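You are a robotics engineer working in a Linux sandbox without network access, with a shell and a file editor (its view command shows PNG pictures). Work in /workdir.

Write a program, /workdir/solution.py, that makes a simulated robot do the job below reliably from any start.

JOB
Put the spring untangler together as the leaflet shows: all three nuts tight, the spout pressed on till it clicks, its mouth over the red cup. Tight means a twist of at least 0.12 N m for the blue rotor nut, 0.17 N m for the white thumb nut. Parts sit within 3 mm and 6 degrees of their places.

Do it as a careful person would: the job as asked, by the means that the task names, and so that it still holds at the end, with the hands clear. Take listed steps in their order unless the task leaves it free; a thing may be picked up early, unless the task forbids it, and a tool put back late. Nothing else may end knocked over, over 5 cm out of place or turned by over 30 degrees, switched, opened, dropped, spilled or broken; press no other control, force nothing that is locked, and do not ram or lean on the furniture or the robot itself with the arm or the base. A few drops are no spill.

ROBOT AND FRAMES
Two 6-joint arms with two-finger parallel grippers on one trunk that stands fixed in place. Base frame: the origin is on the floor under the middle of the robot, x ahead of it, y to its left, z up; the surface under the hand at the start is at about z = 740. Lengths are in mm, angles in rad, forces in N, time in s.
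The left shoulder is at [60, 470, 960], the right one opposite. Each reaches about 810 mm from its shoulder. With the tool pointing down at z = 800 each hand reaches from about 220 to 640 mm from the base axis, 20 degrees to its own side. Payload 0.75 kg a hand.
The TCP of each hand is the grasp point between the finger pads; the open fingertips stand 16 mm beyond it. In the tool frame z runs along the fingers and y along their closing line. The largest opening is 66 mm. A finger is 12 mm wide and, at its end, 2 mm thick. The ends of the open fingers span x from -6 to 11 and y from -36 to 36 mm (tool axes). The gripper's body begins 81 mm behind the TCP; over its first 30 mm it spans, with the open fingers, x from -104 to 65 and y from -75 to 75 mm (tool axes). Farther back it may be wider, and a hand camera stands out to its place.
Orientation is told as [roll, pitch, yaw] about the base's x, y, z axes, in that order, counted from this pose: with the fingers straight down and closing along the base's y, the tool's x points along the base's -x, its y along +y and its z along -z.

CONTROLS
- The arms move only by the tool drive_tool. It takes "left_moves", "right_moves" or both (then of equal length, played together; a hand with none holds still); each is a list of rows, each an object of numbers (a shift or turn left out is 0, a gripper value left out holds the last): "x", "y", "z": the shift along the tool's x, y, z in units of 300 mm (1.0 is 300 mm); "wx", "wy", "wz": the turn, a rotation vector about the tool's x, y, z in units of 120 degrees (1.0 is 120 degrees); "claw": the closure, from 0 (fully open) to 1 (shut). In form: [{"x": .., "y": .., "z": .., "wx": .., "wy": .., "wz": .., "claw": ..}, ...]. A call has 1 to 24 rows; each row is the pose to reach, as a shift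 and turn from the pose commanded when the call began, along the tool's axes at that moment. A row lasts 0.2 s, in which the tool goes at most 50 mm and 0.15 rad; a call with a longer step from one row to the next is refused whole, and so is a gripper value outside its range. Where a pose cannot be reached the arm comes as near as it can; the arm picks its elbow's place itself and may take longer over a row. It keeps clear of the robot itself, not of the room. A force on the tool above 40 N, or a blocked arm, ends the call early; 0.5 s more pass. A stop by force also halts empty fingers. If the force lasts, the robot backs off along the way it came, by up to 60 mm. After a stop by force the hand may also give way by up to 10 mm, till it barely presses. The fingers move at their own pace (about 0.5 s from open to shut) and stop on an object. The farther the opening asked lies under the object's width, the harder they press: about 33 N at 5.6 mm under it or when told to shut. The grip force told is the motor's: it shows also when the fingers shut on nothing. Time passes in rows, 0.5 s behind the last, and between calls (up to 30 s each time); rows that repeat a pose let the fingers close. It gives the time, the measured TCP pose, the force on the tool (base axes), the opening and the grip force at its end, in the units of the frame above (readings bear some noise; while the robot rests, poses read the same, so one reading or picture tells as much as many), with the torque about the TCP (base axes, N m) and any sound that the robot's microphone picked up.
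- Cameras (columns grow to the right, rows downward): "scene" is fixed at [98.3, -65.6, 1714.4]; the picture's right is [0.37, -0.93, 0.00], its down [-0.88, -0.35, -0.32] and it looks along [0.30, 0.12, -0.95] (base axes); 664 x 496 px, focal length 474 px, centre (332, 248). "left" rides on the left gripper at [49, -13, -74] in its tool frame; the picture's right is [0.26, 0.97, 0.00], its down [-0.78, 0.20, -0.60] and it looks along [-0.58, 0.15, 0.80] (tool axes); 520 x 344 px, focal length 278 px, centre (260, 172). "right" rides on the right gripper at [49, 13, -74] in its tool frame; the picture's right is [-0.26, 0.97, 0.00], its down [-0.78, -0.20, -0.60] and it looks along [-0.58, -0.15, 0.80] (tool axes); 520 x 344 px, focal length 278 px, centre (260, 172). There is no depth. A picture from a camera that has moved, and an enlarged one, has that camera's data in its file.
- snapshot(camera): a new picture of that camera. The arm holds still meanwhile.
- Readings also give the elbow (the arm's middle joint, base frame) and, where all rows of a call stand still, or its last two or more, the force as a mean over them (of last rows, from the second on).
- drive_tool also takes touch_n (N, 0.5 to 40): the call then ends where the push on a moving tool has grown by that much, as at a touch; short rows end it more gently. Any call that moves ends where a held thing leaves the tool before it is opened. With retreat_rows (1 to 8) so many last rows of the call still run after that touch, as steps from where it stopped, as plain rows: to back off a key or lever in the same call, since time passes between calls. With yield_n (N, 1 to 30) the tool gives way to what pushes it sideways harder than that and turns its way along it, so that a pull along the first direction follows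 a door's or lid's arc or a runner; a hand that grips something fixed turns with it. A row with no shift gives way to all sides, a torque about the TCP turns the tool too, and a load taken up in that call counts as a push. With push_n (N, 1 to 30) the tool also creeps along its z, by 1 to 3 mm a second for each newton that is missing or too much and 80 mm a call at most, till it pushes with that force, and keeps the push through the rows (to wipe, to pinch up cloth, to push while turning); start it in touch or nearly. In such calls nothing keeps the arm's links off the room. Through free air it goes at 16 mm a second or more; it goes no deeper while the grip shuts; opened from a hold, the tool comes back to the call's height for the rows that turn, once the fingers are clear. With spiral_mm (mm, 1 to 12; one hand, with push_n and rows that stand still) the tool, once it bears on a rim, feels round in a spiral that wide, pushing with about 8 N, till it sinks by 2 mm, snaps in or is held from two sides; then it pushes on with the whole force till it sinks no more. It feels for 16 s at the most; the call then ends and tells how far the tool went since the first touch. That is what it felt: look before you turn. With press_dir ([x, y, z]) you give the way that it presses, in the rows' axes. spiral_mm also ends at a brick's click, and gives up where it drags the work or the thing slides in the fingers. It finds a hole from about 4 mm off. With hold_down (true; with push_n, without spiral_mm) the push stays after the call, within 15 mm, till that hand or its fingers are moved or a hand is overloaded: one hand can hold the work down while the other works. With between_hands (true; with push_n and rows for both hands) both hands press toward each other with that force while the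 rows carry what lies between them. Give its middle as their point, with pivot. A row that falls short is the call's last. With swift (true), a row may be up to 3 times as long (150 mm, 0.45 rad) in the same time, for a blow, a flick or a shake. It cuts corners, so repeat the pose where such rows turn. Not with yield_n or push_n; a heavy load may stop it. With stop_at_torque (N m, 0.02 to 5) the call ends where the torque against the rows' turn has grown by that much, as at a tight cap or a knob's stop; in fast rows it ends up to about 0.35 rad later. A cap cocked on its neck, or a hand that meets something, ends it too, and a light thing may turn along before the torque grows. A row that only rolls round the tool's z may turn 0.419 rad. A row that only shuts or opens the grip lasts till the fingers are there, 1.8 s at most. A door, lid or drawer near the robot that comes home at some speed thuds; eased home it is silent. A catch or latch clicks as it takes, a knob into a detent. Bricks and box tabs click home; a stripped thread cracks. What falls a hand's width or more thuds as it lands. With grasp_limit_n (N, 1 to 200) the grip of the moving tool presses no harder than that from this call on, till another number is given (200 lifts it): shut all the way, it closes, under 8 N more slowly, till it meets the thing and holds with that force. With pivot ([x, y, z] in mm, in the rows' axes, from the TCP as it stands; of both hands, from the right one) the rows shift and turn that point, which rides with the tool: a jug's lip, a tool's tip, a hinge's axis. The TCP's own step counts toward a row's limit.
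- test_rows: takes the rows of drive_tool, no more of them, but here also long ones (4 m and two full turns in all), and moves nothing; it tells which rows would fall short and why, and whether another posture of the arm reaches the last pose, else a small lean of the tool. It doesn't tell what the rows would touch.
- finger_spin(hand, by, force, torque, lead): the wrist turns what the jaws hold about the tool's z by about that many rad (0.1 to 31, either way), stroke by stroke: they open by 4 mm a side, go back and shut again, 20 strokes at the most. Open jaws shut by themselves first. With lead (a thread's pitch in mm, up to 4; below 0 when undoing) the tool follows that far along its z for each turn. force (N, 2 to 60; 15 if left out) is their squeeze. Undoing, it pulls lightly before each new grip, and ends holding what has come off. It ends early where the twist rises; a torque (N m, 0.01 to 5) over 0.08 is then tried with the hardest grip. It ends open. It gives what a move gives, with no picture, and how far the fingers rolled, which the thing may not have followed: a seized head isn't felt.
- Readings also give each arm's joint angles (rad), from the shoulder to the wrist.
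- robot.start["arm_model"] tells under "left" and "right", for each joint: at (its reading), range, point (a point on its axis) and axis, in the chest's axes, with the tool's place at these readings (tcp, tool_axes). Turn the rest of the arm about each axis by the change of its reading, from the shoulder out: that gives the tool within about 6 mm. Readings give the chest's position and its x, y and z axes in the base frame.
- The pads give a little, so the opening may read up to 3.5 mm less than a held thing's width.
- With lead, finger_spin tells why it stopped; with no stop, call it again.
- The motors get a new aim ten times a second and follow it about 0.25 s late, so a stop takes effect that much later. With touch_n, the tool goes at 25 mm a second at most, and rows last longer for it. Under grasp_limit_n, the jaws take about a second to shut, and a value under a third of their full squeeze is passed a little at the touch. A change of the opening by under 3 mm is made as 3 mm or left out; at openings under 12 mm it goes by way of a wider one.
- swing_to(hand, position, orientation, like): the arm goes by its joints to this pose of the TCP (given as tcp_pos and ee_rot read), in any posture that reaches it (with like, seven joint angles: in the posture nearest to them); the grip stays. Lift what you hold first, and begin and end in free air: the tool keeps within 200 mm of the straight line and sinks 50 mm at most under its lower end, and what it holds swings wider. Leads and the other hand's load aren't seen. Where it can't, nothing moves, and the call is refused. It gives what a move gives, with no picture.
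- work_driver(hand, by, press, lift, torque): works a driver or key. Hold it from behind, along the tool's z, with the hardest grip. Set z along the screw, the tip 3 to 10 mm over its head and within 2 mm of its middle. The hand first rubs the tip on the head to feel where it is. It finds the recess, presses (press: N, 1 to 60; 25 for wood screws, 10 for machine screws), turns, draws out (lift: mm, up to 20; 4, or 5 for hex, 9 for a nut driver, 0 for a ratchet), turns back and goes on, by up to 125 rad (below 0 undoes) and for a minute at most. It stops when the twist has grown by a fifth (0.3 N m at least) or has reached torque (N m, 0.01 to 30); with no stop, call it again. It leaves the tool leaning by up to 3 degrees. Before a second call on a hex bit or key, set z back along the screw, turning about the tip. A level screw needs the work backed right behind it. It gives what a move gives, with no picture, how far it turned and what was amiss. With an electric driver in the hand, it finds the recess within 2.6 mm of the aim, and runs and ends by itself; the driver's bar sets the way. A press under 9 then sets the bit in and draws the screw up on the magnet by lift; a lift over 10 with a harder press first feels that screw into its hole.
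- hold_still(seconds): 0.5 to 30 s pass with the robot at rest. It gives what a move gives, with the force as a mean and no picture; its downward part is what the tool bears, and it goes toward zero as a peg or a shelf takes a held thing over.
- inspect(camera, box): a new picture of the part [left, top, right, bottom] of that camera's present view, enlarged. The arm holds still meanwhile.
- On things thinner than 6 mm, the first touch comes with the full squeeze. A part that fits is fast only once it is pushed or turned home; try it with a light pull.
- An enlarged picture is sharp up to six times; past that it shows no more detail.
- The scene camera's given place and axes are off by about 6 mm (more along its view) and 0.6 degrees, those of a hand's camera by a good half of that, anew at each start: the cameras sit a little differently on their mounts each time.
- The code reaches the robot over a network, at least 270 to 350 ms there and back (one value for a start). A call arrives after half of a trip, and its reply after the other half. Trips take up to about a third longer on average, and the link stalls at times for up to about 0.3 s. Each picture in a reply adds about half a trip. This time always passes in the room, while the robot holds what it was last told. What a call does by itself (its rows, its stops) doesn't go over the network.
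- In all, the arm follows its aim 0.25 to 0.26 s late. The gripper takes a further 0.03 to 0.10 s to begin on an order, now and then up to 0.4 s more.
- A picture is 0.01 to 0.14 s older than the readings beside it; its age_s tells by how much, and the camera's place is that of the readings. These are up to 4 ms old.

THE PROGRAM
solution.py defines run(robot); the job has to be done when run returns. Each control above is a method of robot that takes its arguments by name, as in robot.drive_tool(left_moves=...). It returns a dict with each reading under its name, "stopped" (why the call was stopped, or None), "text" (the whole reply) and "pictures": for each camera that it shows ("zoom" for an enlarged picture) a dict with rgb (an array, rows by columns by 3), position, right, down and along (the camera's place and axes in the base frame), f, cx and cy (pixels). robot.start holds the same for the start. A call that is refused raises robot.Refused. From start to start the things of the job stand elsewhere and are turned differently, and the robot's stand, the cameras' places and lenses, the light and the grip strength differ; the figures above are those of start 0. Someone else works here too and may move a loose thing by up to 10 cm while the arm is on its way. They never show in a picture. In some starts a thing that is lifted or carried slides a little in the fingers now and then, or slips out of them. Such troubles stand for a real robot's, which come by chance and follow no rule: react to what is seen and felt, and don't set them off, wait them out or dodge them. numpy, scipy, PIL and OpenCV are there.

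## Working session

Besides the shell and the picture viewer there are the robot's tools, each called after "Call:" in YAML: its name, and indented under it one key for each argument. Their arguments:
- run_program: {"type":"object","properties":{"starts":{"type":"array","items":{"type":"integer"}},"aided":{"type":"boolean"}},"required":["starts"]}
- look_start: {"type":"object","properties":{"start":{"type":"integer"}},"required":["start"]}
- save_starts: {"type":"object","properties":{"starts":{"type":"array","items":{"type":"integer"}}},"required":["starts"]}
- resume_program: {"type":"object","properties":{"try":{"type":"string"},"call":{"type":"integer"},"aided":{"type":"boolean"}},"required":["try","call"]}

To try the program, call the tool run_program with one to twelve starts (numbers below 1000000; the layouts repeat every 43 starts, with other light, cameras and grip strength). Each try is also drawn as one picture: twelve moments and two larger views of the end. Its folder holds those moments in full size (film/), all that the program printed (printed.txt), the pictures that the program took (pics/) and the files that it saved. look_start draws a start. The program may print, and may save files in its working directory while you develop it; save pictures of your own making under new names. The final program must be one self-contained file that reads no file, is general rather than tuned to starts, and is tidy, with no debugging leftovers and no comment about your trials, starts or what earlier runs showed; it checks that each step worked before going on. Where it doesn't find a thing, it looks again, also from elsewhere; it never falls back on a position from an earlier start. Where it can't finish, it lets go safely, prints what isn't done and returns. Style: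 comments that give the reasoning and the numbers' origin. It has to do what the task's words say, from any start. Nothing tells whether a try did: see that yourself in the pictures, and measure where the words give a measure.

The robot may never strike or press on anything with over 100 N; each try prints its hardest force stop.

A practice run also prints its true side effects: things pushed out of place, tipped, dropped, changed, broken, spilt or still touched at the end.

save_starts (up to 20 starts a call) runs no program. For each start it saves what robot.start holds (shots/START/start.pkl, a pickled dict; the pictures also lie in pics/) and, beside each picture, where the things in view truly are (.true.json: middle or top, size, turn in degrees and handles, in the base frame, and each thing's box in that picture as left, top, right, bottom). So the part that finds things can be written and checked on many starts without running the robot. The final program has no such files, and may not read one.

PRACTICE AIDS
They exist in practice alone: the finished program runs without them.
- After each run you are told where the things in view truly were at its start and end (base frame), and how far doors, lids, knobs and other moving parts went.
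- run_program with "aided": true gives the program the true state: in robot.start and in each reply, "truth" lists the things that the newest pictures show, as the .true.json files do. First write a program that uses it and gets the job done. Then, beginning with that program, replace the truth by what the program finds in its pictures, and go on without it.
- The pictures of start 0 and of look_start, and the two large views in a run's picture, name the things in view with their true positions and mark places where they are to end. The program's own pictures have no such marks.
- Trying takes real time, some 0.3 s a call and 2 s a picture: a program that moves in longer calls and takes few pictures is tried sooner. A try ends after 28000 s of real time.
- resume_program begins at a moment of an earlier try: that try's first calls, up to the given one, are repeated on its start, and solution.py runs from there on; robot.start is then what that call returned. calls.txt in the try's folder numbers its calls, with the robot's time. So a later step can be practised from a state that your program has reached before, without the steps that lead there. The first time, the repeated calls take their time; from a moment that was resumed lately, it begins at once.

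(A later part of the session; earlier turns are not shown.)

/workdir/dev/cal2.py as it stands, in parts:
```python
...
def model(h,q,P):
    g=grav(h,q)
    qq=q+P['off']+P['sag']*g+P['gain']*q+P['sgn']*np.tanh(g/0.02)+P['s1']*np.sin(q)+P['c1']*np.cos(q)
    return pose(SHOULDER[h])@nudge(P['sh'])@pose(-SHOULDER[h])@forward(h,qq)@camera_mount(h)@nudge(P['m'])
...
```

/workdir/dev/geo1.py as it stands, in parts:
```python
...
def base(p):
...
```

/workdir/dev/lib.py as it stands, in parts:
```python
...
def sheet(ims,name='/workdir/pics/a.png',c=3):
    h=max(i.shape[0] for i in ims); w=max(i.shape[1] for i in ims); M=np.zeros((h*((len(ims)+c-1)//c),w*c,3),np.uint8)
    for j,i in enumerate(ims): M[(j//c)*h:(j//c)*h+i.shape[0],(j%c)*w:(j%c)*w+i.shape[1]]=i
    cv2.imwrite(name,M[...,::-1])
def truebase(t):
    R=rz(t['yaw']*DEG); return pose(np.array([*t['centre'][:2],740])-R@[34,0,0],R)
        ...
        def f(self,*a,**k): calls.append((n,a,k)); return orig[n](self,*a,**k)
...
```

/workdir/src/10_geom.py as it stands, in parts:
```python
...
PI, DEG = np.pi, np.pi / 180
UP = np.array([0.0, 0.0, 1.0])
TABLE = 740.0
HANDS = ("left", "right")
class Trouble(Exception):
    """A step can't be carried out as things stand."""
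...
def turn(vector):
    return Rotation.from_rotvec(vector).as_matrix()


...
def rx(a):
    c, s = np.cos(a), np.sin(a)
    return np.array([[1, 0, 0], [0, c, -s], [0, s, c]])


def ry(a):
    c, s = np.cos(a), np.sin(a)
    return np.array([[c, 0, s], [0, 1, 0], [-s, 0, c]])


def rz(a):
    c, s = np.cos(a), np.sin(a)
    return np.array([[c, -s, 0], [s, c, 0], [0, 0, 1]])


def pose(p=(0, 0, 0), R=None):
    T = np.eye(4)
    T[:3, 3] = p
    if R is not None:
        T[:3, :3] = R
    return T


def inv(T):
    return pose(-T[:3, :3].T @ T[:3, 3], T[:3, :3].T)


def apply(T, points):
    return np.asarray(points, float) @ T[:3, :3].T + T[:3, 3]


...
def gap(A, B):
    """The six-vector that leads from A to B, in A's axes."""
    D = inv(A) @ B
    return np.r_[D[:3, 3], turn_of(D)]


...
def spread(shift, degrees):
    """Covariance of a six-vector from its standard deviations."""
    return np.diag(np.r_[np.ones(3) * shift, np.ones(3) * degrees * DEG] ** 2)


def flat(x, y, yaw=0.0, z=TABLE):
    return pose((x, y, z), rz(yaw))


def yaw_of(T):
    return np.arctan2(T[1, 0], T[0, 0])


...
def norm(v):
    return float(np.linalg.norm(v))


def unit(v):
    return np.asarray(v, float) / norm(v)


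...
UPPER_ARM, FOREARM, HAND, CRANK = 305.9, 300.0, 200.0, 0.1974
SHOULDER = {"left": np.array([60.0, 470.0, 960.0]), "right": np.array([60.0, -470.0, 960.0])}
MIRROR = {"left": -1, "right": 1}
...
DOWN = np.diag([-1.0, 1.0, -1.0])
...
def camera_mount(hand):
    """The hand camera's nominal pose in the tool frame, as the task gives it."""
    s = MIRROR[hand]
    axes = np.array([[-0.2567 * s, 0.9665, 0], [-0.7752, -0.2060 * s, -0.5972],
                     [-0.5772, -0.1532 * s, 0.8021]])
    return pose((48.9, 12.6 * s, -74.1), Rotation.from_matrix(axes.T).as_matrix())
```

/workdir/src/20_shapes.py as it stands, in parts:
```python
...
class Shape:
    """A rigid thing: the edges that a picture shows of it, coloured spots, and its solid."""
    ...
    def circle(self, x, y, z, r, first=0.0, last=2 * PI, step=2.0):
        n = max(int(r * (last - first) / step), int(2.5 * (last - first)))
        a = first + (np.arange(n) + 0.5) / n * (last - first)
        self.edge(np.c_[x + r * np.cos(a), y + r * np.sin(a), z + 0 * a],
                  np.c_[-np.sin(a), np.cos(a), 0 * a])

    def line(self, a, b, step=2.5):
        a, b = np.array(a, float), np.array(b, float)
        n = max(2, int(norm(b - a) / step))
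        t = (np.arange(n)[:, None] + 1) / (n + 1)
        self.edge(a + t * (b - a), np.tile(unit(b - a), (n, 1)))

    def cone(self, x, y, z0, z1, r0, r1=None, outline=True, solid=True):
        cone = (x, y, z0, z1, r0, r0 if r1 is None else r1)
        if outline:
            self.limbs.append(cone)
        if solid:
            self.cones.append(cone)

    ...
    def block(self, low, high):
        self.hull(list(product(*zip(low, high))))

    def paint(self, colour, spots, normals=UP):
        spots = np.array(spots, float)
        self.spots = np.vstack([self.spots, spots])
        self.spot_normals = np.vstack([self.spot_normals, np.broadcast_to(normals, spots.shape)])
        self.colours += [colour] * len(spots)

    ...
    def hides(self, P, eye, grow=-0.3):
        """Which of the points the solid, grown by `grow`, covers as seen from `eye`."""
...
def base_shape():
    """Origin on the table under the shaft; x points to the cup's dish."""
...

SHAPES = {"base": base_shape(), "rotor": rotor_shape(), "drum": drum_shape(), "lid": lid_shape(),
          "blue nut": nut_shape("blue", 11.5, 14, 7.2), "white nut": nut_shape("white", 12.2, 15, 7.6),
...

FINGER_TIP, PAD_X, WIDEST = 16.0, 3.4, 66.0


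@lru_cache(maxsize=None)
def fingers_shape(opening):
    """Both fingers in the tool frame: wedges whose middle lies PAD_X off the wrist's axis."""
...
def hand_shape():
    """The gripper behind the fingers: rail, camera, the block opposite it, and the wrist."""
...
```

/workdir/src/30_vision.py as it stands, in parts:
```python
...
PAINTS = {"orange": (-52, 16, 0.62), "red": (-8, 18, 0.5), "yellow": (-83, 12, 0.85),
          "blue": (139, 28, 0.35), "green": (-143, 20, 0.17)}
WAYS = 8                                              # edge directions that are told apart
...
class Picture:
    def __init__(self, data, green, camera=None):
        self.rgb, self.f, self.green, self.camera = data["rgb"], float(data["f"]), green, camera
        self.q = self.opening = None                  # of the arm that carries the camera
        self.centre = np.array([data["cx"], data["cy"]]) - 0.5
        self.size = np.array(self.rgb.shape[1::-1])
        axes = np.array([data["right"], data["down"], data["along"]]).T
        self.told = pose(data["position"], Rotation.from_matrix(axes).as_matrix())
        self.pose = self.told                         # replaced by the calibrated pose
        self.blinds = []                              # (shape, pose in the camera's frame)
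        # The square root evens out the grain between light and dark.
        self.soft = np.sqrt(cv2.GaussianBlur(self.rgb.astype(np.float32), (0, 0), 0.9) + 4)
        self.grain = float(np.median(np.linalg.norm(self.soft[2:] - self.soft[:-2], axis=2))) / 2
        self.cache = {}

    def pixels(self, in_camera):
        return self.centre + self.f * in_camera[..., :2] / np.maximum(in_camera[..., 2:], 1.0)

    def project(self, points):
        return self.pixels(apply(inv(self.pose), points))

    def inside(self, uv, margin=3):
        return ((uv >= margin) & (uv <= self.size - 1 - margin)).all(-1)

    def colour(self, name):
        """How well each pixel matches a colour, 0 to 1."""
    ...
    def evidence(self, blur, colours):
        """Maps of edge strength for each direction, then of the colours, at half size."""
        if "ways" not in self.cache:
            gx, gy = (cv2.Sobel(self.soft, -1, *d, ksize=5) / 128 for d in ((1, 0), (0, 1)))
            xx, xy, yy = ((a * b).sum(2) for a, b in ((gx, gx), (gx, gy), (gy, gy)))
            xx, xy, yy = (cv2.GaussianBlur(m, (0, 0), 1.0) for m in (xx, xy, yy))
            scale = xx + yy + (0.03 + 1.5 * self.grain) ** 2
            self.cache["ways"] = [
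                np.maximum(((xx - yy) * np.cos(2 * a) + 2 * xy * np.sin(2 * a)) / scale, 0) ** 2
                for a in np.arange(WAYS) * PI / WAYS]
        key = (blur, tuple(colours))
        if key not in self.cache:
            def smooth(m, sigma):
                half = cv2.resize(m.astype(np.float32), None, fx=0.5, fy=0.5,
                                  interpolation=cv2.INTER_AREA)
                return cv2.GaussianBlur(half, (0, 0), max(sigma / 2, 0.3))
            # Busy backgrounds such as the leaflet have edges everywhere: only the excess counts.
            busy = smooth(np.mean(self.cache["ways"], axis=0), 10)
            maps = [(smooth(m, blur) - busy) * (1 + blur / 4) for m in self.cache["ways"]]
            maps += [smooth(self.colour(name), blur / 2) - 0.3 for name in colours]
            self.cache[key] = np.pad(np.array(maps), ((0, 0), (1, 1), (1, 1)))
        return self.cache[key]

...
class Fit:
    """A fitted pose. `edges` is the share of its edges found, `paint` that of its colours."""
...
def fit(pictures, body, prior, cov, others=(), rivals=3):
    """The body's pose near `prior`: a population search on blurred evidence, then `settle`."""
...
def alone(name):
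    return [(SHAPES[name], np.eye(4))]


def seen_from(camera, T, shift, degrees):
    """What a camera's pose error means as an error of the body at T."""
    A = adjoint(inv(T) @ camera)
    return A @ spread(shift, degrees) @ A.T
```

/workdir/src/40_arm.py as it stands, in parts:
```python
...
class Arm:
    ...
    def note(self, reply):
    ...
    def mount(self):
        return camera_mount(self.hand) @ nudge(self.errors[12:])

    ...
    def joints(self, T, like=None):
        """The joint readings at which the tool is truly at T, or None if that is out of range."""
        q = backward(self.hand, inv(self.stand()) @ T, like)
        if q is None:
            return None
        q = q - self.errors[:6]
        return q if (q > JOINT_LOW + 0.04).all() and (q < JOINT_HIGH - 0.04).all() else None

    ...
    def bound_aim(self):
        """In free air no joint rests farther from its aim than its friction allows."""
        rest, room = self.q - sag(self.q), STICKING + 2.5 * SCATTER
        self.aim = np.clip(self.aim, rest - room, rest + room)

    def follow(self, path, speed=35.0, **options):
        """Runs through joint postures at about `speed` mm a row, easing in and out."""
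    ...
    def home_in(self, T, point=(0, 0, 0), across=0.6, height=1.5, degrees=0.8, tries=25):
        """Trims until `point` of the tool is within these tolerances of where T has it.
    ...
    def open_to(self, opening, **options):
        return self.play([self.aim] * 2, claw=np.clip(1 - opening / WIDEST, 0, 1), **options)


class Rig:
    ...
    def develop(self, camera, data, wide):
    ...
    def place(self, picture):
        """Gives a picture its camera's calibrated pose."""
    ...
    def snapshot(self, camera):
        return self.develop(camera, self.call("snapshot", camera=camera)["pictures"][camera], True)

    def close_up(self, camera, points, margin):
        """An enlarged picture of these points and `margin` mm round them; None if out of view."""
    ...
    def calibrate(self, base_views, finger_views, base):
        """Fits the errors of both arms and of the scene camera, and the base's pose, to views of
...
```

```bash
cd /workdir
cat > src/25_parts.py <<'EOF'


# ------------------------------------------------------------------------------ parts and holds

class Hold:
    """A way to grip a part: the tool's pose in the part's frame, and the width between the pads."""

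    def __init__(self, contact, closing, approach, width, beyond=6.0, pad=PAD_X, fits=True, cost=0.0):
        R = np.array([np.cross(closing, approach), closing, approach]).T
        self.G = pose(contact - R @ (pad, 0, FINGER_TIP - beyond), R)
        self.width, self.fits, self.cost = width, fits, cost          # fits: good for assembling
        self.opening = min(width + 13, WIDEST)


def fan(contact, closing, approach, width, leans, both=False, **details):
    """Holds that lean about the closing line, so that the pads stay flat on the part."""
    closings = [np.array(closing, float)] + both * [-np.array(closing, float)]
    return [Hold(np.array(contact, float), c, turn(np.multiply(closing, lean * DEG)) @ approach,
                 width, **details) for c in closings for lean in leans]


def make_holds():
    x, y, down = np.eye(3)[0], np.eye(3)[1], -UP
    upright = (0, 15, -15, 30, -30, 42, -42, 52, -52)
    fallen = (70, -70, 90, -90, 110, -110, 135, -135, 160, -160, 180)
    holds = {
        "rotor": fan((20, 0, 11.5), y, down, 3, upright[:5], True, beyond=5),
        "drum": fan((0, 38.5, 62), y, down, 3, upright, True, beyond=7),
        "lid": [h for a in np.arange(12) * PI / 6
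                for h in fan((SOCKET_X, 0, 17), rz(a) @ y, down, 24.8, upright[:7], beyond=5.5)],
        "cup": fan((0, 0, 36), y, down, 48, upright),
        "funnel": fan((0, 0, 47), y, down, 56, upright),
        "spout": fan((3, 0, 23.5), y, down, 15.8, (0, 12, -12), True),
        "base": [h for a in np.arange(24) * PI / 12
                 for h in fan((DISH_X, 0, 72), rz(a) @ y, down, 57, upright)]}
    for side in (1, -1):
        holds["base"] += fan((0, side * 56, 69), side * x, down, 20, (-22, -32, -42), True, cost=1)
        for along in (30, 38, 46):
            holds["spout"] += fan((along, 0, SPOUT_RISE), UP, side * y, 15.8, upright, True,
                                  beyond=4.5, fits=False)
    for name, width in (("blue nut", 23), ("white nut", 24.4)):
        # To be spun, a nut has to sit on the wrist's axis.
        holds[name] = fan((0, 0, 10), y, down, width, (0,), pad=0)
        holds[name] += fan((0, 0, 10), y, down, width, upright[1:] + fallen, fits=False)
    return holds


HOLDS = make_holds()
ROUND = [pose(R=rz(a)) for a in np.arange(24) * PI / 12]
# Turns about its own axis that leave a part looking the same.
SAME = {"rotor": ROUND[::6], "lid": ROUND[:1], "spout": ROUND[:1], "base": ROUND[:1]}


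class Part:
    """`place` is its pose on the base, `entry` how far above that it meets what it goes on."""

    def __init__(self, name, place=(0, 0, 0), entry=0.0):
        self.name, self.shape = name, SHAPES[name]
        self.place, self.entry = pose(place), entry
        self.T, self.fitted = None, False             # T: where it lies; None while not known
        self.same = SAME.get(name, ROUND)
        self.turns = ROUND if name == "rotor" else self.same          # that it may be fitted with


def make_parts():
    """In the leaflet's order."""
    hub, lid = COLLAR_TOP + ROTOR_HEIGHT, RING_TOP + DRUM_HEIGHT
    top = lid + LID_THICK
    return [Part("rotor", (0, 0, COLLAR_TOP), SHAFT_TIP - COLLAR_TOP),
            Part("blue nut", (0, 0, hub), SHAFT_TIP - hub),
            Part("drum", (0, 0, RING_TOP), DISC_TOP - RING_TOP),
            Part("lid", (0, 0, lid), ROD_TIP - lid),
            Part("white nut", (0, ROD_Y, top), ROD_TIP - top),
            Part("white nut", (0, -ROD_Y, top), ROD_TIP - top),
            Part("cup", (DISH_X, 0, DISH_FLOOR), DISH_TOP - DISH_FLOOR),
            Part("spout", (SPIGOT_X, 0, top), SPIGOT_TOP - LID_THICK),
            Part("funnel", (SOCKET_X, 0, top), SOCKET_TOP - LID_THICK)]
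EOF
python3 - <<'EOF'
exec(open('/workdir/dev/lib.py').read())
L=pickle.load(open('runs/006_start1/log.pkl','rb'))
for i,(n,k,r,st) in enumerate(L):
    if n in('inspect','snapshot'):
        p=list(r['pictures'].values())[0]; print(i,n[:4],k['camera'][0],int(p['f']),np.array(p['position']).round(),end=' | ')
import json
for S in range(20):
    t=[t for f in glob.glob(f'shots/{S}/pics/*.true.json') for t in (lambda j: j if isinstance(j,list) else j.get('things',j))(json.load(open(f))) if t['name'] in('leaflet','peg board')]
    print(S,{(x['name'],tuple(x['centre']),x['yaw']) for x in t})
EOF
```

```text
2 snap l 278 [ 378.  168. 1084.] | 3 insp l 555 [ 378.  168. 1084.] | 5 snap l 278 [ 347.  197. 1026.] | 6 insp l 555 [ 347.  197. 1026.] | 8 snap l 278 [297. 242. 929.] | 9 insp l 555 [297. 242. 929.] | 11 snap l 278 [298. 239. 929.] | 12 insp l 555 [298. 240. 929.] | 14 snap l 278 [355. 276. 899.] | 15 insp l 555 [355. 276. 899.] | 18 snap l 278 [ 391.  121. 1068.] | 19 insp l 555 [ 391.  121. 1068.] | 21 snap l 278 [ 420.  175. 1062.] | 22 insp l 555 [ 420.  175. 1062.] | 24 snap l 278 [ 426.   76. 1058.] | 25 insp l 555 [ 426.   76. 1057.] | 27 snap l 278 [ 474.  166. 1046.] | 28 insp l 555 [ 474.  166. 1046.] | 31 snap l 278 [ 489.   70. 1064.] | 32 insp l 555 [ 489.   70. 1064.] | 35 snap r 278 [ 362. -100. 1032.] | 36 insp r 555 [ 362. -100. 1032.] | 38 snap r 278 [ 323. -145.  921.] | 39 insp r 555 [ 323. -145.  921.] | 41 snap r 278 [ 385. -179.  906.] | 42 insp r 555 [ 386. -179.  906.] | 44 snap r 278 [279. -88. 896.] | 45 insp r 555 [279. -88. 896.] | 47 snap s 681 [   1.   -5. 2014.] | 48 insp s 4071 [   1.   -5. 2014.] | 49 insp s 4071 [   1.   -5. 2014.] | 50 insp s 4071 [   1.   -5. 2014.] | 51 insp s 4071 [   1.   -5. 2014.] | 52 insp s 4071 [   1.   -5.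 2014.] | 53 insp s 4071 [   1.   -5. 2014.] | 54 insp s 4071 [   1.   -5. 2014.] | 55 insp s 4071 [   1.   -5. 2014.] | 58 snap l 278 [228. 163. 842.] | 59 insp l 612 [228. 163. 842.] | 63 snap l 278 [269.  88. 889.] | 64 insp l 612 [269.  88. 889.] | 68 snap l 278 [202. 284. 838.] | 69 insp l 612 [202. 285. 838.] | 73 snap l 278 [268. 203. 909.] | 74 insp l 609 [268. 204. 909.] | 78 snap l 278 [325. 295. 842.] | 79 insp l 612 [325. 295. 842.] | 83 snap l 278 [254.   9. 895.] | 84 insp l 609 [254.   9. 895.] | 88 snap l 278 [298. 145. 822.] | 89 insp l 609 [298. 145. 821.] | 94 snap r 278 [ 241. -287.  835.] | 95 insp r 609 [ 241. -287.  835.] | 99 snap r 278 [ 234. -224.  814.] | 100 insp r 609 [ 234. -224.  814.] | 104 snap r 278 [ 400. -230.  889.] | 105 insp r 609 [ 400. -231.  888.] | 109 snap r 278 [ 203. -176.  845.] | 110 insp r 609 [ 203. -176.  845.] | 0 {('peg board', (535.0, -101.0, 759.0), -90.0)}
1 {('peg board', (509.0, -160.0, 759.0), -76.0)}
2 {('peg board', (484.0, -179.0, 759.0), -105.0)}
3 {('peg board', (535.0, -201.0, 759.0), -90.0)}
4 {('peg board', (485.0, -101.0, 759.0), -90.0)}
5 {('peg board', (479.0, -105.0, 759.0), -90.0)}
6 {('peg board', (535.0, -101.0, 759.0), -90.0)}
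7 {('peg board', (551.0, -198.0, 759.0), -78.0)}
8 {('peg board', (524.0, -104.0, 759.0), -90.0)}
9 {('peg board', (557.0, -124.0, 759.0), -91.0)}
10 {('peg board', (548.0, -178.0, 759.0), -96.0)}
11 {('peg board', (528.0, -194.0, 759.0), -73.0)}
12 {('peg board', (517.0, -64.0, 759.0), -79.0)}
13 {('peg board', (535.0, -201.0, 759.0), -90.0)}
14 {('peg board', (487.0, -146.0, 759.0), -107.0)}
15 set()
16 {('peg board', (558.0, -204.0, 759.0), -89.0)}
17 {('peg board', (493.0, -169.0, 759.0), -77.0), ('leaflet', (738.0, 66.0, 873.0), -95.0)}
18 {('peg board', (505.0, -99.0, 759.0), -96.0)}
19 {('peg board', (472.0, -138.0, 759.0), -81.0)}
```

```bash
cd /workdir && cat > dev/load10.py <<'EOF'
exec(open('/workdir/dev/lib.py').read())
import os
class Fake:
    Refused=KeyError
def load10(S):
    L=pickle.load(open(f'/workdir/runs/010_start{S}/log.pkl','rb')); f=Fake(); f.start=pickle.load(open(f'/workdir/shots/{S}/start.pkl','rb')); rig=Rig(f)
    truth=L[2][2]['truth']+f.start['truth']; Tb=truebase([t for t in truth if t['name']=='untangler base'][0]); BV=[]; FV=[]; W=[]; Z=[]
    c=f'/workdir/dev/err{S}.pkl'; have=os.path.exists(c)
    for i,(n,k,r,st) in enumerate(L):
        for a in rig.arms.values(): a.note(r)
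        if n=='snapshot': full=rig.develop(k['camera'],r['pictures'][k['camera']],True); W.append(full)
        if n=='inspect':
            cam=k['camera']; p=rig.develop(cam,r['pictures']['zoom'],False); Z.append(p)
            if have: continue
            cov=seen_from(p.told@(inv(camera_mount(cam)) if cam!='scene' else np.eye(4)),Tb,6,2.5 if cam!='scene' else .6)+spread(1,1)
            ft=fit([p],alone('base'),Tb,cov); BV.append((p,inv(p.pose)@ft.T,ft.information))
            if cam!='scene' and full.opening>40:
                T=full.pose@inv(camera_mount(cam)); full.blinds=[]
                ff=fit([full],[(fingers_shape(full.opening),np.eye(4))],T,seen_from(full.pose,T,4,.3)+spread(.01,.01)); FV.append((full,inv(full.pose)@ff.T,ff.information))
    if not have:
        B,m=rig.calibrate(BV,FV[::3],Tb); pickle.dump((B,rig.arms['left'].errors,rig.arms['right'].errors,rig.scene_error),open(c,'wb'))
    B,rig.arms['left'].errors,rig.arms['right'].errors,rig.scene_error=pickle.load(open(c,'rb'))
    for p in W+Z: rig.place(p)
    return rig,B,W,Z,truth,B@inv(Tb)
def rect(p,T,z,ext,res):
    X,Y=np.meshgrid(np.arange(-ext[0],ext[0],res),np.arange(ext[1],-ext[1],-res)); uv=p.project(apply(T,np.dstack([X,Y,X*0+z]))).astype(np.float32)
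    return cv2.remap(p.rgb,uv[...,0],uv[...,1],cv2.INTER_CUBIC)
EOF
cat > /tmp/t.py <<'EOF'
exec(open('/workdir/dev/load10.py').read())
ims=[]
for S in (4,1,8):
    rig,B,W,Z,truth,E=load10(S); t=[t for t in truth if t['name']=='peg board'][0]; print(t); T=E@flat(*t['centre'][:2],t['yaw']*DEG)
    C=apply(T,[(x,y,20) for x in(-49,0,49) for y in (-62,0,62)]); sc=[]
    for p in W+Z:
        c=apply(inv(p.pose),C); ok=p.inside(p.pixels(c)).all() and not any(s.hides(apply(inv(A),c),inv(A)[:3,3]).any() for s,A in p.blinds)
        if ok: sc.append((p.f/c[4,2],p))
    sc.sort(key=lambda a:-a[0]); print([(round(a,2),apply(inv(T),p.pose[:3,3]).round()) for a,p in sc[:3]])
    if S!=8: ims+=[rect(p,T,12,(70,80),.5) for a,p in sc[:3]]
sheet(ims,c=6)
EOF
python3 /tmp/t.py
```

```text
Traceback (most recent call last):
  File "/tmp/t.py", line 4, in <module>
    rig,B,W,Z,truth,E=load10(S); t=[t for t in truth if t['name']=='peg board'][0]; print(t); T=E@flat(*t['centre'][:2],t['yaw']*DEG)
                      ~~~~~~^^^
  File "<string>", line 7, in load10
KeyError: 'truth'
```

View /workdir/pics/a.png

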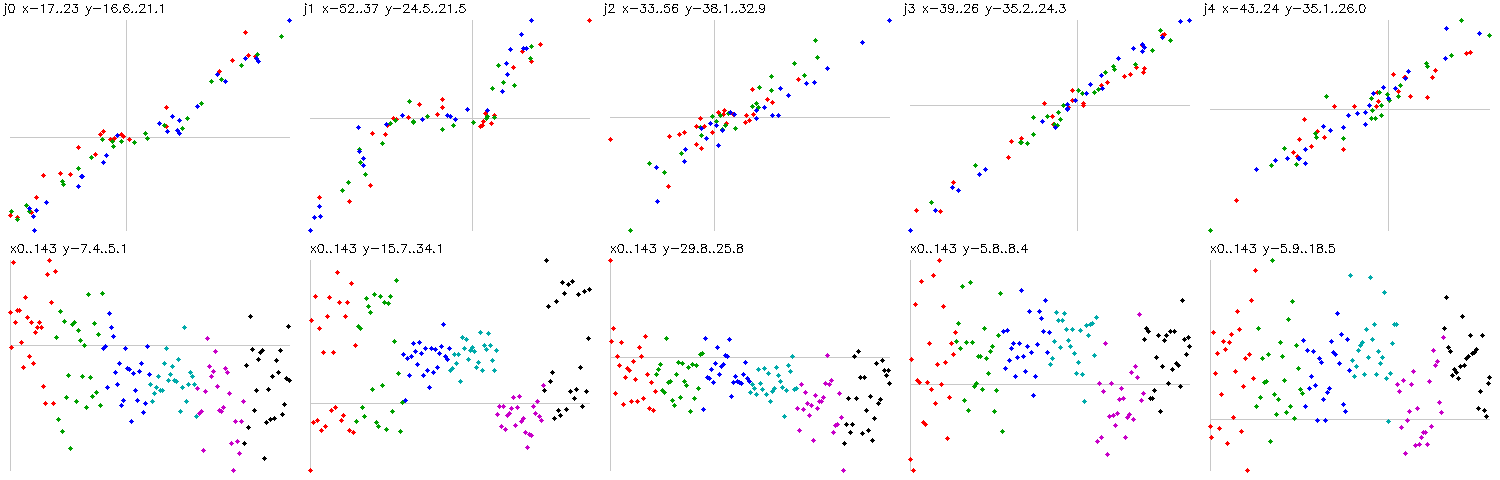

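```bash
cd /workdir && sed -i "s/truth=L\[2\]\[2\]\['truth'\]+f.start\['truth'\]/truth=list({(t['name'],tuple(t['centre'])):t for l in L for t in l[2].get('truth',[])}.values())/" dev/load10.py && python3 /tmp/t.py && echo REDRAWN
```

```text
bash:  2187 Killed                     python3 /tmp/t.py
```

```bash
cd /workdir && free -m; cat /sys/fs/cgroup/memory.max 2>/dev/null; python3 - <<'EOF'
p='/workdir/src/30_vision.py'; s=open(p).read()
s=s.replace('''        # The square root evens out the grain between light and dark.
        self.soft = np.sqrt(cv2.GaussianBlur(self.rgb.astype(np.float32), (0, 0), 0.9) + 4)
        self.grain = float(np.median(np.linalg.norm(self.soft[2:] - self.soft[:-2], axis=2))) / 2
        self.cache = {}
''','''        self.cache = {}
        self.grain = float(np.median(np.linalg.norm(self.soft[2:] - self.soft[:-2], axis=2))) / 2

    @property
    def soft(self):
        """The picture smoothed; the square root evens out the grain between light and dark."""
        if "soft" not in self.cache:
            self.cache["soft"] = np.sqrt(cv2.GaussianBlur(self.rgb.astype(np.float32), (0, 0), 0.9) + 4)
        return self.cache["soft"]
''')
s=s.replace("np.maximum(((xx - yy) * np.cos(2 * a) + 2 * xy * np.sin(2 * a)) / scale, 0) ** 2\n                for a in np.arange(WAYS) * PI / WAYS]","np.maximum(((xx - yy) * c + 2 * xy * s) / scale, 0) ** 2\n                for c, s in np.float32([(np.cos(a), np.sin(a)) for a in np.arange(WAYS) * 2 * PI / WAYS])]")
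open(p,'w').write(s)
p='/workdir/dev/load10.py'; s=open(p).read()
s=s.replace("            if have: continue\n","            for o in W[:-1]+Z[:-1]: o.cache.clear()\n            if have: continue\n")
open(p,'w').write(s)
EOF
/usr/bin/time -v python3 /tmp/t.py 2>&1 | egrep -v '^\s' ; ls -la pics/a.png
```

```text
               total        used        free      shared  buff/cache   available
Mem:            3984         222        3865          13          40        3762
Swap:              0           0           0
bash: line 82: /usr/bin/time: No such file or directory
-rw-r--r-- 1 agent agent 42588 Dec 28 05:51 pics/a.png
```

```bash
cd /workdir && python3 /tmp/t.py && echo REDRAWN
```

```text
{'name': 'peg board', 'centre': [485.0, -101.0, 759.0], 'size': [98.0, 124.0, 38.0], 'yaw': -90.0, 'tilt': 0, 'foot_top_z': [740.0, 778.0]}
[(np.float64(1.28), array([-321., -171.,  345.])), (np.float64(1.22), array([-423.,    9.,  416.])), (np.float64(1.19), array([-427., -159.,  276.]))]
{'name': 'peg board', 'centre': [509.0, -160.0, 759.0], 'size': [98.0, 124.0, 38.0], 'yaw': -76.0, 'tilt': 0, 'foot_top_z': [740.0, 778.0]}
[(np.float64(1.23), array([-465.,  105.,  397.])), (np.float64(1.23), array([-405.,  -89.,  301.])), (np.float64(1.23), array([-448.,  -16.,  374.]))]
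{'name': 'peg board', 'centre': [524.0, -104.0, 759.0], 'size': [98.0, 124.0, 38.0], 'yaw': -90.0, 'tilt': 0, 'foot_top_z': [740.0, 778.0]}
[(np.float64(0.87), array([  65., -199.,  323.])), (np.float64(0.84), array([ 132., -121.,  328.])), (np.float64(0.82), array([ -36., -230.,  364.]))]
REDRAWN
```

View /workdir/pics/a.png

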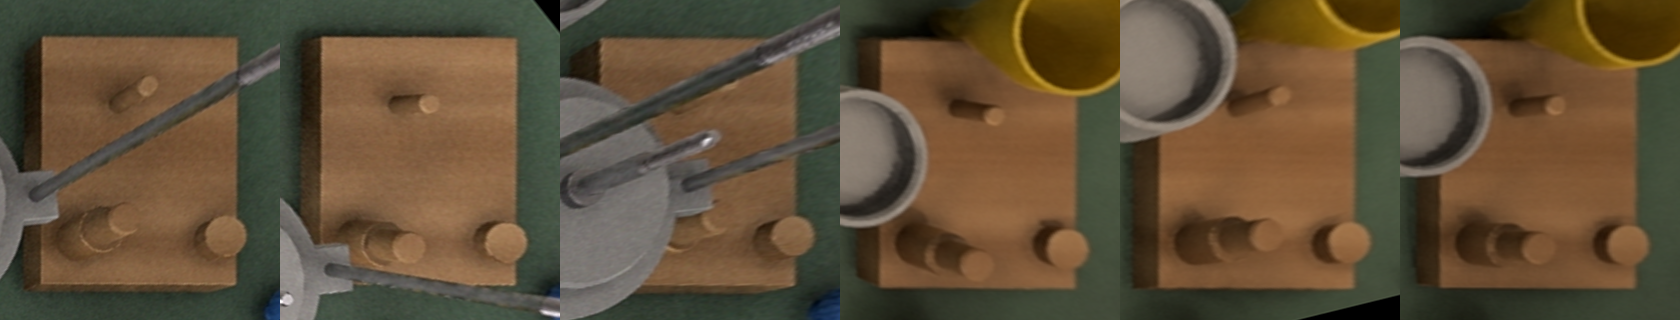

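```bash
cd /workdir && python3 - <<'EOF'
p='/workdir/src/20_shapes.py'; s=open(p).read()
s=s.replace('''SHAPES = {"base": base_shape(), ''','''def board_shape():
    """The wooden peg board: no part of the job, but parts may lie on or against it."""
    s, corners = Shape(), np.array([(-49, -62), (49, -62), (49, 62), (-49, 62)])
    for a, b in zip(corners, np.roll(corners, 1, 0)):
        s.line((*a, 12), (*b, 12), step=4)
    s.block((-49, -62, 0), (49, 62, 12))
    for x, y, low, top, r in ((-10, 28, 12, 25.5, 4), (-33.5, -40, 12, 26, 12),
                              (-33.5, -40, 26, 38, 7.5), (33.5, -40, 12, 18, 10.5)):
        s.cone(x, y, low, top, r)
        s.circle(x, y, top, r, step=1.5)
    s.paint("wood", [(x, y, 12) for x in range(-40, 41, 20) for y in range(-52, 53, 26)])
    return s


SHAPES = {"board": board_shape(), "base": base_shape(), ''')
open(p,'w').write(s)
p='/workdir/src/30_vision.py'; s=open(p).read()
s=s.replace('''"green": (-143, 20, 0.17)}''','''"green": (-143, 20, 0.17), "wood": (-55, 18, 0.3)}''')
open(p,'w').write(s)
EOF
cat > src/50_room.py <<'EOF'


# ------------------------------------------------------------------------------- keeping clear

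@lru_cache(maxsize=None)
def skin(name):
    if name == "drum":                                # its edge model has no solid
        return np.vstack([SHAPES[name].skin(2.5) * (k, k, 1) for k in (1, 37 / 40)])
    return SHAPES[name].skin(2.5)


@lru_cache(maxsize=None)
def gripper(opening):
    """Points on the gripper in the tool frame, each with the radius that it stands for."""
    fingers, hand = fingers_shape(opening), hand_shape().skin(13)
    near, far = fingers.skin(3), fingers.skin(7)
    fingers = np.vstack([near[near[:, 2] > -6], far[far[:, 2] <= -6]])
    return np.vstack([np.c_[fingers, np.where(fingers[:, 2] > -6, 0, 1.5)],
                      np.c_[hand, np.full(len(hand), 6.0)]])


class Room:
    """Obstacles as a cloud of points."""

    def __init__(self, *clouds):
        self.tree = cKDTree(np.vstack([[(0, 0, -1000)], *clouds]), balanced_tree=False)

    def clearance(self, T, cloud, most=20.0):
        d = self.tree.query(apply(T, cloud[:, :3]), distance_upper_bound=most + 6)[0]
        return min(float((d - cloud[:, 3]).min()), most)


def above_table(T, cloud):
    return float((cloud[:, :3] @ T[2, :3] - cloud[:, 3]).min()) + T[2, 3] - TABLE


class Clutter:
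    """Whatever has no model, as a height map. A spot is free once any camera has seen the green
    table through it, and a thing reaches up only as far as such free spots let it."""
    CELL, LEVELS = 5.0, np.arange(2.0, 270, 8)

    def __init__(self):
        self.xy = np.stack(np.mgrid[150:760:self.CELL, -600:520:self.CELL], -1)
        self.levels = np.full(self.xy.shape[:2], len(self.LEVELS))
        self.paper = np.zeros(self.levels.shape, bool)

    def carve(self, picture):
        def shows(mask, xy, z):
            seen = apply(inv(picture.pose), np.c_[xy, np.full(len(xy), TABLE + z)])
            uv = picture.pixels(seen)
            ok = (seen[:, 2] > 20) & picture.inside(uv, 0)
            ok[ok] = mask[tuple(uv[ok].round().astype(int).T[::-1])]
            return ok
        green = ndimage.binary_erosion(picture.colour("green") > 0.6)
        for k, z in enumerate(self.LEVELS):
            cells = self.levels > k
            self.levels[cells] = np.where(shows(green, self.xy[cells], z), k, self.levels[cells])
        pale = shows(picture.colour("white") > 0.5, self.xy.reshape(-1, 2), 0)
        self.paper |= pale.reshape(self.paper.shape)

    def explain(self, points, margin=9.0):
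        """Takes out the cells under a thing that has a model."""
        d = cKDTree(points[:, :2]).query(self.xy, distance_upper_bound=margin)[0]
        self.levels[d < margin] = 0

    def depth(self, free):
        return ndimage.distance_transform_edt(~free) * self.CELL

    def points(self):
        free = self.levels == 0
        hull = ConvexHull(self.xy[free]).equations
        on_table = (self.xy @ hull[:, :2].T + hull[:, 2] < 0).all(-1)
        # The leaflets are the wide pale things; they are tents, 265 high with sides of slope 3.
        leaflet = ndimage.binary_opening(self.paper & ~free, np.ones((22, 22)))
        leaflet = ndimage.binary_dilation(leaflet, iterations=3)
        depth = self.depth(free)
        limit = np.where(leaflet, 10 + 3 * depth, np.minimum(30 + 6 * depth, 130) * on_table)
        height = np.minimum(np.r_[0, self.LEVELS + 4][self.levels], limit)
        height *= ndimage.binary_opening(~free, np.ones((2, 2)))      # single cells are grain
        lowest = ndimage.minimum_filter(height, 3)
        out = [np.c_[self.xy[height > 0], TABLE + height[height > 0]]]
        for z in self.LEVELS:
            side = (lowest <= z) & (z < height)
            out.append(np.c_[self.xy[side], np.full(side.sum(), TABLE + z)])
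        return np.vstack(out)


# The front edge of the robot's own platform, which stands 90 mm above the table.
PLATFORM = np.mgrid[150:196:9, -600:601:9, 790:836:9].reshape(3, -1).T.astype(float)


def strain(arm, T, like=None):
    """How awkward it is for the arm to hold the tool at T (inf if it can't), and the posture."""
    q = arm.joints(T, like)
    if q is None or q[4] < 0.25 or abs(q[3]) > 1.45 or abs(q[5]) > 2.9:
        return np.inf, None
    # Near full stretch the arm's friction is felt many times over along its reach.
    stretch = norm(T[:3, 3] - HAND * T[:3, 2] - SHOULDER[arm.hand])
    if stretch > 597:
        return np.inf, None
    lean = np.arccos(np.clip(-T[2, 2], -1, 1))
    return ((max(stretch - 500, 0) / 45) ** 2 + (lean / 0.55) ** 2 + q[3] ** 2
            + (q[5] / 3.5) ** 2), q


def backed(T, distance):
    return T @ pose((0, 0, -distance))


def raised(T, height):
    return pose((0, 0, height)) @ T


def route(arm, goal, room, cloud):
    """Joint postures to `goal` by the lowest way that keeps 20 mm clear, or less near its ends."""
    def lifted(q, height):
        T = arm.tool(q)
        if T[2, 3] >= height:
            return []
        inward = np.r_[unit((SHOULDER[arm.hand] - T[:3, 3])[:2]), 0]
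        path = []
        for z in np.linspace(T[2, 3], height, int((height - T[2, 3]) / 50) + 2)[1:]:
            for pull in range(0, 200, 10):            # high up, the arm doesn't reach as far out
                up = pose(pull * inward + (z - T[2, 3]) * UP) @ T
                if norm(up[:3, 3] - HAND * up[:3, 2] - SHOULDER[arm.hand]) < 598:
                    break
            q = arm.joints(up, q)
            if q is None:
                break
            path.append(q)
        return path

    def clear(q):
        T = arm.tool(q)
        return min(room.clearance(T, cloud), above_table(T, cloud))
    ends = [(arm.tool(q), clear(q) - 2) for q in (arm.q, goal)]
    best = -np.inf, None
    for height in (0, 840, 890, 940, 990, 1040, 1100, 1160):
        corners = [arm.q, *lifted(arm.q, height), *lifted(goal, height)[::-1], goal]
        path = [q for a, b in zip(corners, corners[1:])
                for q in np.linspace(a, b, int(abs((b - a) * (3, 3, 2, 1, 1, 0.6)).max() / 0.1) + 2)[1:]]
        spare = 0.0
        for q in path:
            wanted = min([19] + [c + 0.2 * norm(arm.tool(q)[:3, 3] - T[:3, 3]) for T, c in ends])
            spare = min(spare, clear(q) - wanted)
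            if spare < best[0]:
                break
        if spare > best[0]:
            best = spare, path
        if spare >= 0:
            break
    if best[0] < -9:
        raise Trouble(f"the {arm.hand} arm has no clear way")
    return best[1]
EOF
cat > src/60_bench.py <<'EOF'


# -------------------------------------------------------------------------- handling the parts

PARKED = {hand: pose((250, -400 * MIRROR[hand], 1100), DOWN) for hand in HANDS}
HOVER = 55.0                                          # how far before a grip the hand looks


class Lost(Trouble):
    """A thing isn't where it was believed to be."""


class Grip:
    """A hold, turned about the part's axis, for one arm: G is the tool in the part's frame."""

    def __init__(self, cost, arm, hold, G):
        self.cost, self.arm, self.hold, self.G = cost, arm, hold, G


@lru_cache(maxsize=None)
def own_room(name):
    return Room(skin(name))


@lru_cache(maxsize=None)
def usable_holds(name):
    """The holds at which the open gripper clears the part itself, also on the way in."""
    return [hold for hold in HOLDS[name]
            if all(own_room(name).clearance(backed(hold.G, d), gripper(hold.opening)) > 1.5
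                   for d in (0, 12, 30))]


def log(*words):
    print(*words, flush=True)


class Bench:
    """What is known of the table, and the moves that every step is made of."""

    def __init__(self, robot):
        self.rig = Rig(robot)
        self.arms = self.rig.arms
        self.base, self.board, self.parts = Part("base"), Part("board"), make_parts()
        self.clutter = Clutter()
        self.reserved = np.zeros((0, 3))              # table that has to stay free for the base

    # What stands where.

    def loose(self):
        held = [arm.holding[0] for arm in self.arms.values() if arm.holding]
        return [p for p in self.parts if not p.fitted and p.T is not None and p not in held]

    def built(self, without=None):
        return [(self.base.shape, np.eye(4))] + [(p.shape, p.place) for p in self.parts
                                                 if p.fitted and p is not without]

    def things(self, without=()):
        """(part, pose) of all that has a model and isn't in a hand."""
        things = [(p, p.T) for p in (self.base, self.board, *self.loose()) if p.T is not None]
        things += [(p, self.base.T @ p.place) for p in self.parts if p.fitted]
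        return [(p, T) for p, T in things if p not in without]

    def room(self, without=(), extra=()):
        return Room(self.clutter.points(), PLATFORM, *extra,
                    *(apply(T, skin(p.name)) for p, T in self.things(without)))

    def load(self, arm):
        """The gripper's points and those of what it holds."""
        cloud = gripper(round(arm.opening))
        if arm.holding:
            part, H = arm.holding
            points = apply(H, skin(part.name)[::5])
            cloud = np.vstack([cloud, np.c_[points, np.ones(len(points))]])
        return cloud

    def other(self, arm):
        return next(a for a in self.arms.values() if a is not arm)

    # Moving.

    def checked(self, arm, reply):
        if reply["stopped"]:
            if arm.holding:
                self.measure_held(arm)
            raise Trouble(f"the {arm.hand} arm was stopped: {reply['stopped']}")

    def travel(self, arm, T, alone=True):
        other = self.other(arm)
        if alone and not other.holding:
            self.park(other)
        goal = arm.joints(T)
        if goal is None:
            raise Trouble(f"the {arm.hand} arm can't reach there")
        room = self.room(extra=[apply(other.tool(), self.load(other)[:, :3])])
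        self.checked(arm, arm.follow(route(arm, goal, room, self.load(arm)),
                                     speed=26.0 if arm.holding else 36.0))
        arm.bound_aim()

    def park(self, arm):
        if norm(gap(arm.tool(), PARKED[arm.hand])[:3]) > 60:
            self.travel(arm, PARKED[arm.hand], alone=False)

    def slide(self, arm, T, speed=12.0):
        self.checked(arm, arm.slide(T, speed))

    def lower(self, arm, T, press=2.0):
        """Goes to T in short stages until the hand stops following; returns what is left.

        The joints are soft, so an aim a few mm beyond a contact presses with a few newtons.
        """
        way = unit(T[:3, 3] - arm.tool()[:3, 3] - 3 * UP)
        stalls = 0
        for _ in range(14):
            left = (T[:3, 3] - arm.tool()[:3, 3]) @ way
            if left < 0.5 or stalls == 2:
                break
            stage = min(7.0, left + press) + 2 * stalls
            self.slide(arm, pose((stage - left) * way) @ T, speed=3.0)
            moved = left - (T[:3, 3] - arm.tool()[:3, 3]) @ way
            stalls = stalls + 1 if moved < 0.8 else 0
        return (T[:3, 3] - arm.tool()[:3, 3]) @ way

    # Looking.

    def hidden_by_load(self, picture):
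        arm = self.arms.get(picture.camera)
        if arm and arm.holding:
            part, H = arm.holding
            picture.blinds.append((part.shape, inv(arm.mount()) @ H))
        return picture

    def sight(self, arm, part, T, cov, body=None, margin=10.0):
        """Fits a thing that is believed to stand at T to a new close-up."""
        picture = self.rig.close_up(arm.hand, apply(T, skin(part.name)[::20]), margin)
        if picture is None:
            return Fit(T, np.zeros((6, 6)), 0.0, 0.0, 0)
        fitted = [p for p in self.parts if p.fitted and part is self.base]
        others = [(p.shape, A) for p, A in self.things([part, *fitted])
                  if norm(A[:3, 3] - T[:3, 3]) < 200]
        return fit([self.hidden_by_load(picture)], body or alone(part.name), T, cov, others)

    def look_at(self, arm, part, shift):
        """Brings a loose part's pose up to date; returns how far it was off."""
        found = self.sight(arm, part, part.T, resting(part, part.T, shift), margin=6 + 2 * shift)
        if not convincing(part.name, found):
            part.T = None
            raise Lost(f"the {part.name} isn't where it was")
        middle = skin(part.name).mean(0)
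        moved = norm(apply(found.T, middle) - apply(part.T, middle))
        part.T = levelled(part.name, found.T)
        return moved

    def look_at_base(self, arm, shift):
        B = self.base.T
        cov = spread([shift, shift, 0.4], [0.1, 0.1, 0.7 * shift])
        found = self.sight(arm, self.base, B, cov, self.built(), margin=3 * shift)
        if found.edges > 0.5 and found.count > 60:
            self.base.T = pose(found.T[:3, 3] + found.T[:3, 2] * 90 - UP * 90, rz(yaw_of(found.T)))
            return True
        return False

    def measure_held(self, arm):
        """Finds how the part really lies in the fingers."""
        part, H = arm.holding
        T = arm.tool() @ H
        picture = self.rig.close_up(arm.hand, apply(T, skin(part.name)[::20]), 12)
        T = arm.tool(picture.q) @ H
        pads = arm.tool(picture.q) @ pose((PAD_X, 0, 10))
        for shift, degrees in (((1.2, 0.5, 1.2), (2, 3, 2)), ((4, 1, 4), (5, 14, 6))):
            cov = seen_from(pads, T, shift, degrees)
            found = fit([picture], alone(part.name), T, spinless(part, cov))
            if convincing(part.name, found):
                arm.holding = part, inv(arm.tool(picture.q)) @ found.T
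                return
        arm.holding, part.T = None, None
        arm.open_to(max(arm.opening + 10, 30))
        raise Lost(f"the {part.name} isn't in the fingers")

    # Choosing grips.

    def grips(self, part, T, room, holds=None, turns=None, lift=45.0, arms=None):
        """The best way for each arm and hold to have the part at T, cheapest first."""
        grips = []
        for arm, hold in product(arms or self.arms.values(), holds or usable_holds(part.name)):
            tools = [(strain(arm, T @ S @ hold.G)[0], T @ S @ hold.G) for S in turns or part.same
                     if (T @ S @ hold.G)[2, 2] < -0.5]
            best, cloud = (np.inf, None), gripper(hold.opening)
            for cost, tool in sorted(tools, key=lambda t: t[0]):
                if cost >= best[0]:
                    break
                ways = [backed(tool, HOVER), raised(tool, lift)]
                cost = max(cost, *(strain(arm, way)[0] for way in ways))
                if cost >= best[0] or above_table(tool, cloud) < 1.2:
                    continue
                clear = room.clearance(tool, cloud)
                for way in [backed(tool, 20), raised(tool, 20), *ways]:
                    clear = min(clear, room.clearance(way, cloud)) if clear > 2.5 else clear
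                if clear > 2.5:
                    best = min(best, (cost + (7 / clear) ** 2, tool), key=lambda t: t[0])
            if best[1] is not None:
                grips.append(Grip(best[0] + hold.cost, arm, hold, inv(T) @ best[1]))
        return sorted(grips, key=lambda grip: grip.cost)

    def carried(self, arm, T, room, turns, lift):
        """The best pose among T's turns for the part that the arm holds."""
        part, H = arm.holding
        hold = Hold(np.zeros(3), UP, UP, part.hold.width)
        hold.G = inv(H)
        grips = self.grips(part, T, room, [hold], turns, lift, [arm])
        if not grips:
            raise Trouble(f"the {part.name} can't be put there as it is held")
        return T @ grips[0].G @ H

    # Picking up and setting down.

    def reach_for(self, part, grip):
        """Puts the open fingers round a thing, looking at it twice on the way."""
        arm, hold = grip.arm, grip.hold
        look = (lambda shift: self.look_at(arm, part, shift)) if part is not self.base else (
            lambda shift: self.look_at_base(arm, shift))
        hover = backed(part.T @ grip.G, HOVER)
        wide = self.room().clearance(hover, gripper(WIDEST)) > 6
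        opening = WIDEST if wide else hold.opening
        arm.open_to(min(opening, max(arm.opening, hold.opening)))
        self.travel(arm, hover)
        if abs(arm.opening - opening) > 2:
            arm.open_to(opening)
        self.clutter.carve(self.rig.snapshot(arm.hand))
        look(4.0)
        if self.room([part]).clearance(part.T @ grip.G, gripper(hold.opening)) < 1.5:
            raise Trouble(f"there is no room for the fingers at the {part.name}")
        arm.open_to(hold.opening)
        self.slide(arm, backed(part.T @ grip.G, 22))
        arm.home_in(backed(part.T @ grip.G, 22), across=1.5, height=4, degrees=1.5)
        look(1.0)
        self.slide(arm, backed(part.T @ grip.G, 2), speed=5.0)
        arm.home_in(part.T @ grip.G, (0, 0, 10), across=0.6 if "nut" in part.name else 1.2,
                    height=1.2)

    def close(self, arm, part, hold):
        arm.open_to(0, grasp_limit_n=GRIP_LIMIT.get(part.name, 200))
        # The pads give, so the opening reads up to 3.5 mm less than the width.
        if not -5 < arm.opening - hold.width < 3:
            arm.open_to(hold.opening)
            self.slide(arm, backed(arm.tool(), HOVER))
            raise Trouble(f"the fingers didn't close on the {part.name} as they should")

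    def pick_up(self, part, grip):
        arm = grip.arm
        self.reach_for(part, grip)
        self.close(arm, part, grip.hold)
        H = inv(arm.tool()) @ part.T
        H[1, 3] -= (H @ grip.G)[1, 3] + 10 * (H @ grip.G)[1, 2]        # closing has centred it
        arm.holding, part.hold = (part, H), grip.hold
        self.slide(arm, raised(arm.tool(), 40), speed=8.0)
        self.measure_held(arm)

    def let_go(self, arm):
        part, H = arm.holding
        part.T, arm.holding = arm.tool() @ H, None
        arm.open_to(part.hold.opening, grasp_limit_n=200)

    def back_off(self, arm):
        self.slide(arm, backed(arm.tool(), 20), speed=5.0)
        self.slide(arm, backed(arm.tool(), HOVER - 20))

    def set_down(self, arm, T):
        part = arm.holding[0]
        self.travel(arm, raised(T, 30) @ inv(arm.holding[1]))
        self.measure_held(arm)
        self.slide(arm, raised(T, 5) @ inv(arm.holding[1]), speed=6.0)
        arm.home_in(raised(T, 4) @ inv(arm.holding[1]), across=3, height=3, degrees=1.5)
        self.lower(arm, T @ inv(arm.holding[1]))
        self.let_go(arm)
        part.T = levelled(part.name, part.T)
        self.back_off(arm)
        self.look_at(arm, part, 3.0)
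EOF
cat >> src/25_parts.py <<'EOF'


# Thin plastic is held gently, in N.
GRIP_LIMIT = {"cup": 12, "funnel": 12}


def make_rests():
    """How each thing can lie on the table: its pose there, the upright one first."""
    def rest(name, R):
        return pose((0, 0, -(SHAPES[name].skin(1.5) @ R[2]).min()), R)
    rests = {name: [np.eye(4)] for name in SHAPES}
    for name in ("blue nut", "white nut", "cup"):
        rests[name] += [rest(name, ry(PI / 2)), rest(name, ry(PI))]
    for name in ("rotor", "lid"):
        rests[name].append(rest(name, rx(PI)))
    rests["drum"].append(rest("drum", ry(PI / 2)))
    # On its side the funnel rests on its band and the tip of its stem.
    rests["funnel"] += [rest("funnel", ry(np.arctan2(42, 20))), rest("funnel", ry(PI))]
    rests["spout"] = [rest("spout", ry(2.5 * DEG) @ rx(side * 92 * DEG)) for side in (1, -1)]
    return rests


RESTS = make_rests()


def levelled(name, T):
    """T set exactly to a resting attitude, if it is within 4 degrees of one."""
    middle = skin(name).mean(0)
    for rest in RESTS[name] if name != "spout" else []:
        up = T[:3, :3] @ rest[2, :3]
        if name not in SAME:                          # a round thing rests at any turn
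            up = T[:3, :3] @ np.r_[unit(T[2, :2] + 1e-9) * norm(rest[2, :2]), rest[2, 2]]
        if up[2] > np.cos(4 * DEG):
            R = turn(np.cross(up, UP)) @ T[:3, :3]
            return pose(apply(T, middle) - R @ middle, R)
    return T


def spinless(part, cov):
    """Takes the freedom to turn about its own axis from a round thing: no picture shows it."""
    if part.name in SAME:
        return cov
    keep = np.diag([1, 1, 1, 1, 1, 0.0])
    return keep @ cov @ keep + spread(0.01, 0.01)


def resting(part, T, shift):
    """Uncertainty of a thing that lies on the table and may be `shift` mm off."""
    middle = pose(apply(T, skin(part.name).mean(0)))
    tilt = 1 + shift if part.name == "spout" else 0.5
    height = 0.5 + 0.5 * shift if part.name == "spout" else 0.8
    return spinless(part, seen_from(middle, T, (shift, shift, height), (tilt, tilt, 1.5 * shift)))


def convincing(name, found):
    return found.count >= 20 and found.edges > 0.45 and (found.paint > 0.45 or name == "drum")
EOF
python3 - <<'EOF'
p='/workdir/src/10_geom.py'; s=open(p).read()
s=s.replace("np.r_[np.ones(3) * shift, np.ones(3) * degrees * DEG] ** 2","np.r_[np.ones(3) * shift, np.ones(3) * degrees * DEG] ** 2")
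open(p,'w').write(s)
# skin() must precede its users
p='/workdir/src/50_room.py'; s=open(p).read()
i=s.index('@lru_cache(maxsize=None)\ndef skin'); j=s.index('@lru_cache(maxsize=None)\ndef gripper')
sk=s[i:j]; open(p,'w').write(s[:i]+s[j:])
p='/workdir/src/20_shapes.py'; s=open(p).read(); s=s.replace("FINGER_TIP, PAD_X, WIDEST",sk+"FINGER_TIP, PAD_X, WIDEST",1); open(p,'w').write(s)
p='/workdir/src/25_parts.py'; s=open(p).read(); s=s.replace("        self.same = SAME.get","        self.hold = None                              # the last one it was taken with\n        self.same = SAME.get"); open(p,'w').write(s)
EOF
python3 - <<'EOF'
import time; t0=time.time()
exec(open('/workdir/dev/lib.py').read())
print(time.time()-t0,{n:(len(HOLDS[n]),len(usable_holds(n)),len(skin(n))) for n in HOLDS},len(gripper(30)),time.time()-t0)
for n in RESTS: print(n,[r[2,3].round(1) for r in RESTS[n]])
EOF
```

```text
0.41551947593688965 {'rotor': (10, 4, 1707), 'drum': (18, 9, 6180), 'lid': (84, 84, 6285), 'cup': (9, 9, 1622), 'funnel': (9, 9, 1977), 'spout': (114, 66, 1346), 'base': (228, 150, 21099), 'blue nut': (20, 20, 328), 'white nut': (20, 20, 348)} 2047 1.9980998039245605
board [np.float64(0.0)]
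base [np.float64(0.0)]
rotor [np.float64(0.0), np.float64(16.0)]
drum [np.float64(0.0), np.float64(40.0)]
lid [np.float64(0.0), np.float64(22.0)]
blue nut [np.float64(0.0), np.float64(11.5), np.float64(14.0)]
white nut [np.float64(0.0), np.float64(12.2), np.float64(15.0)]
cup [np.float64(0.0), np.float64(24.0), np.float64(48.0)]
funnel [np.float64(0.0), np.float64(7.2), np.float64(52.0)]
spout [np.float64(11.5), np.float64(11.5)]
```

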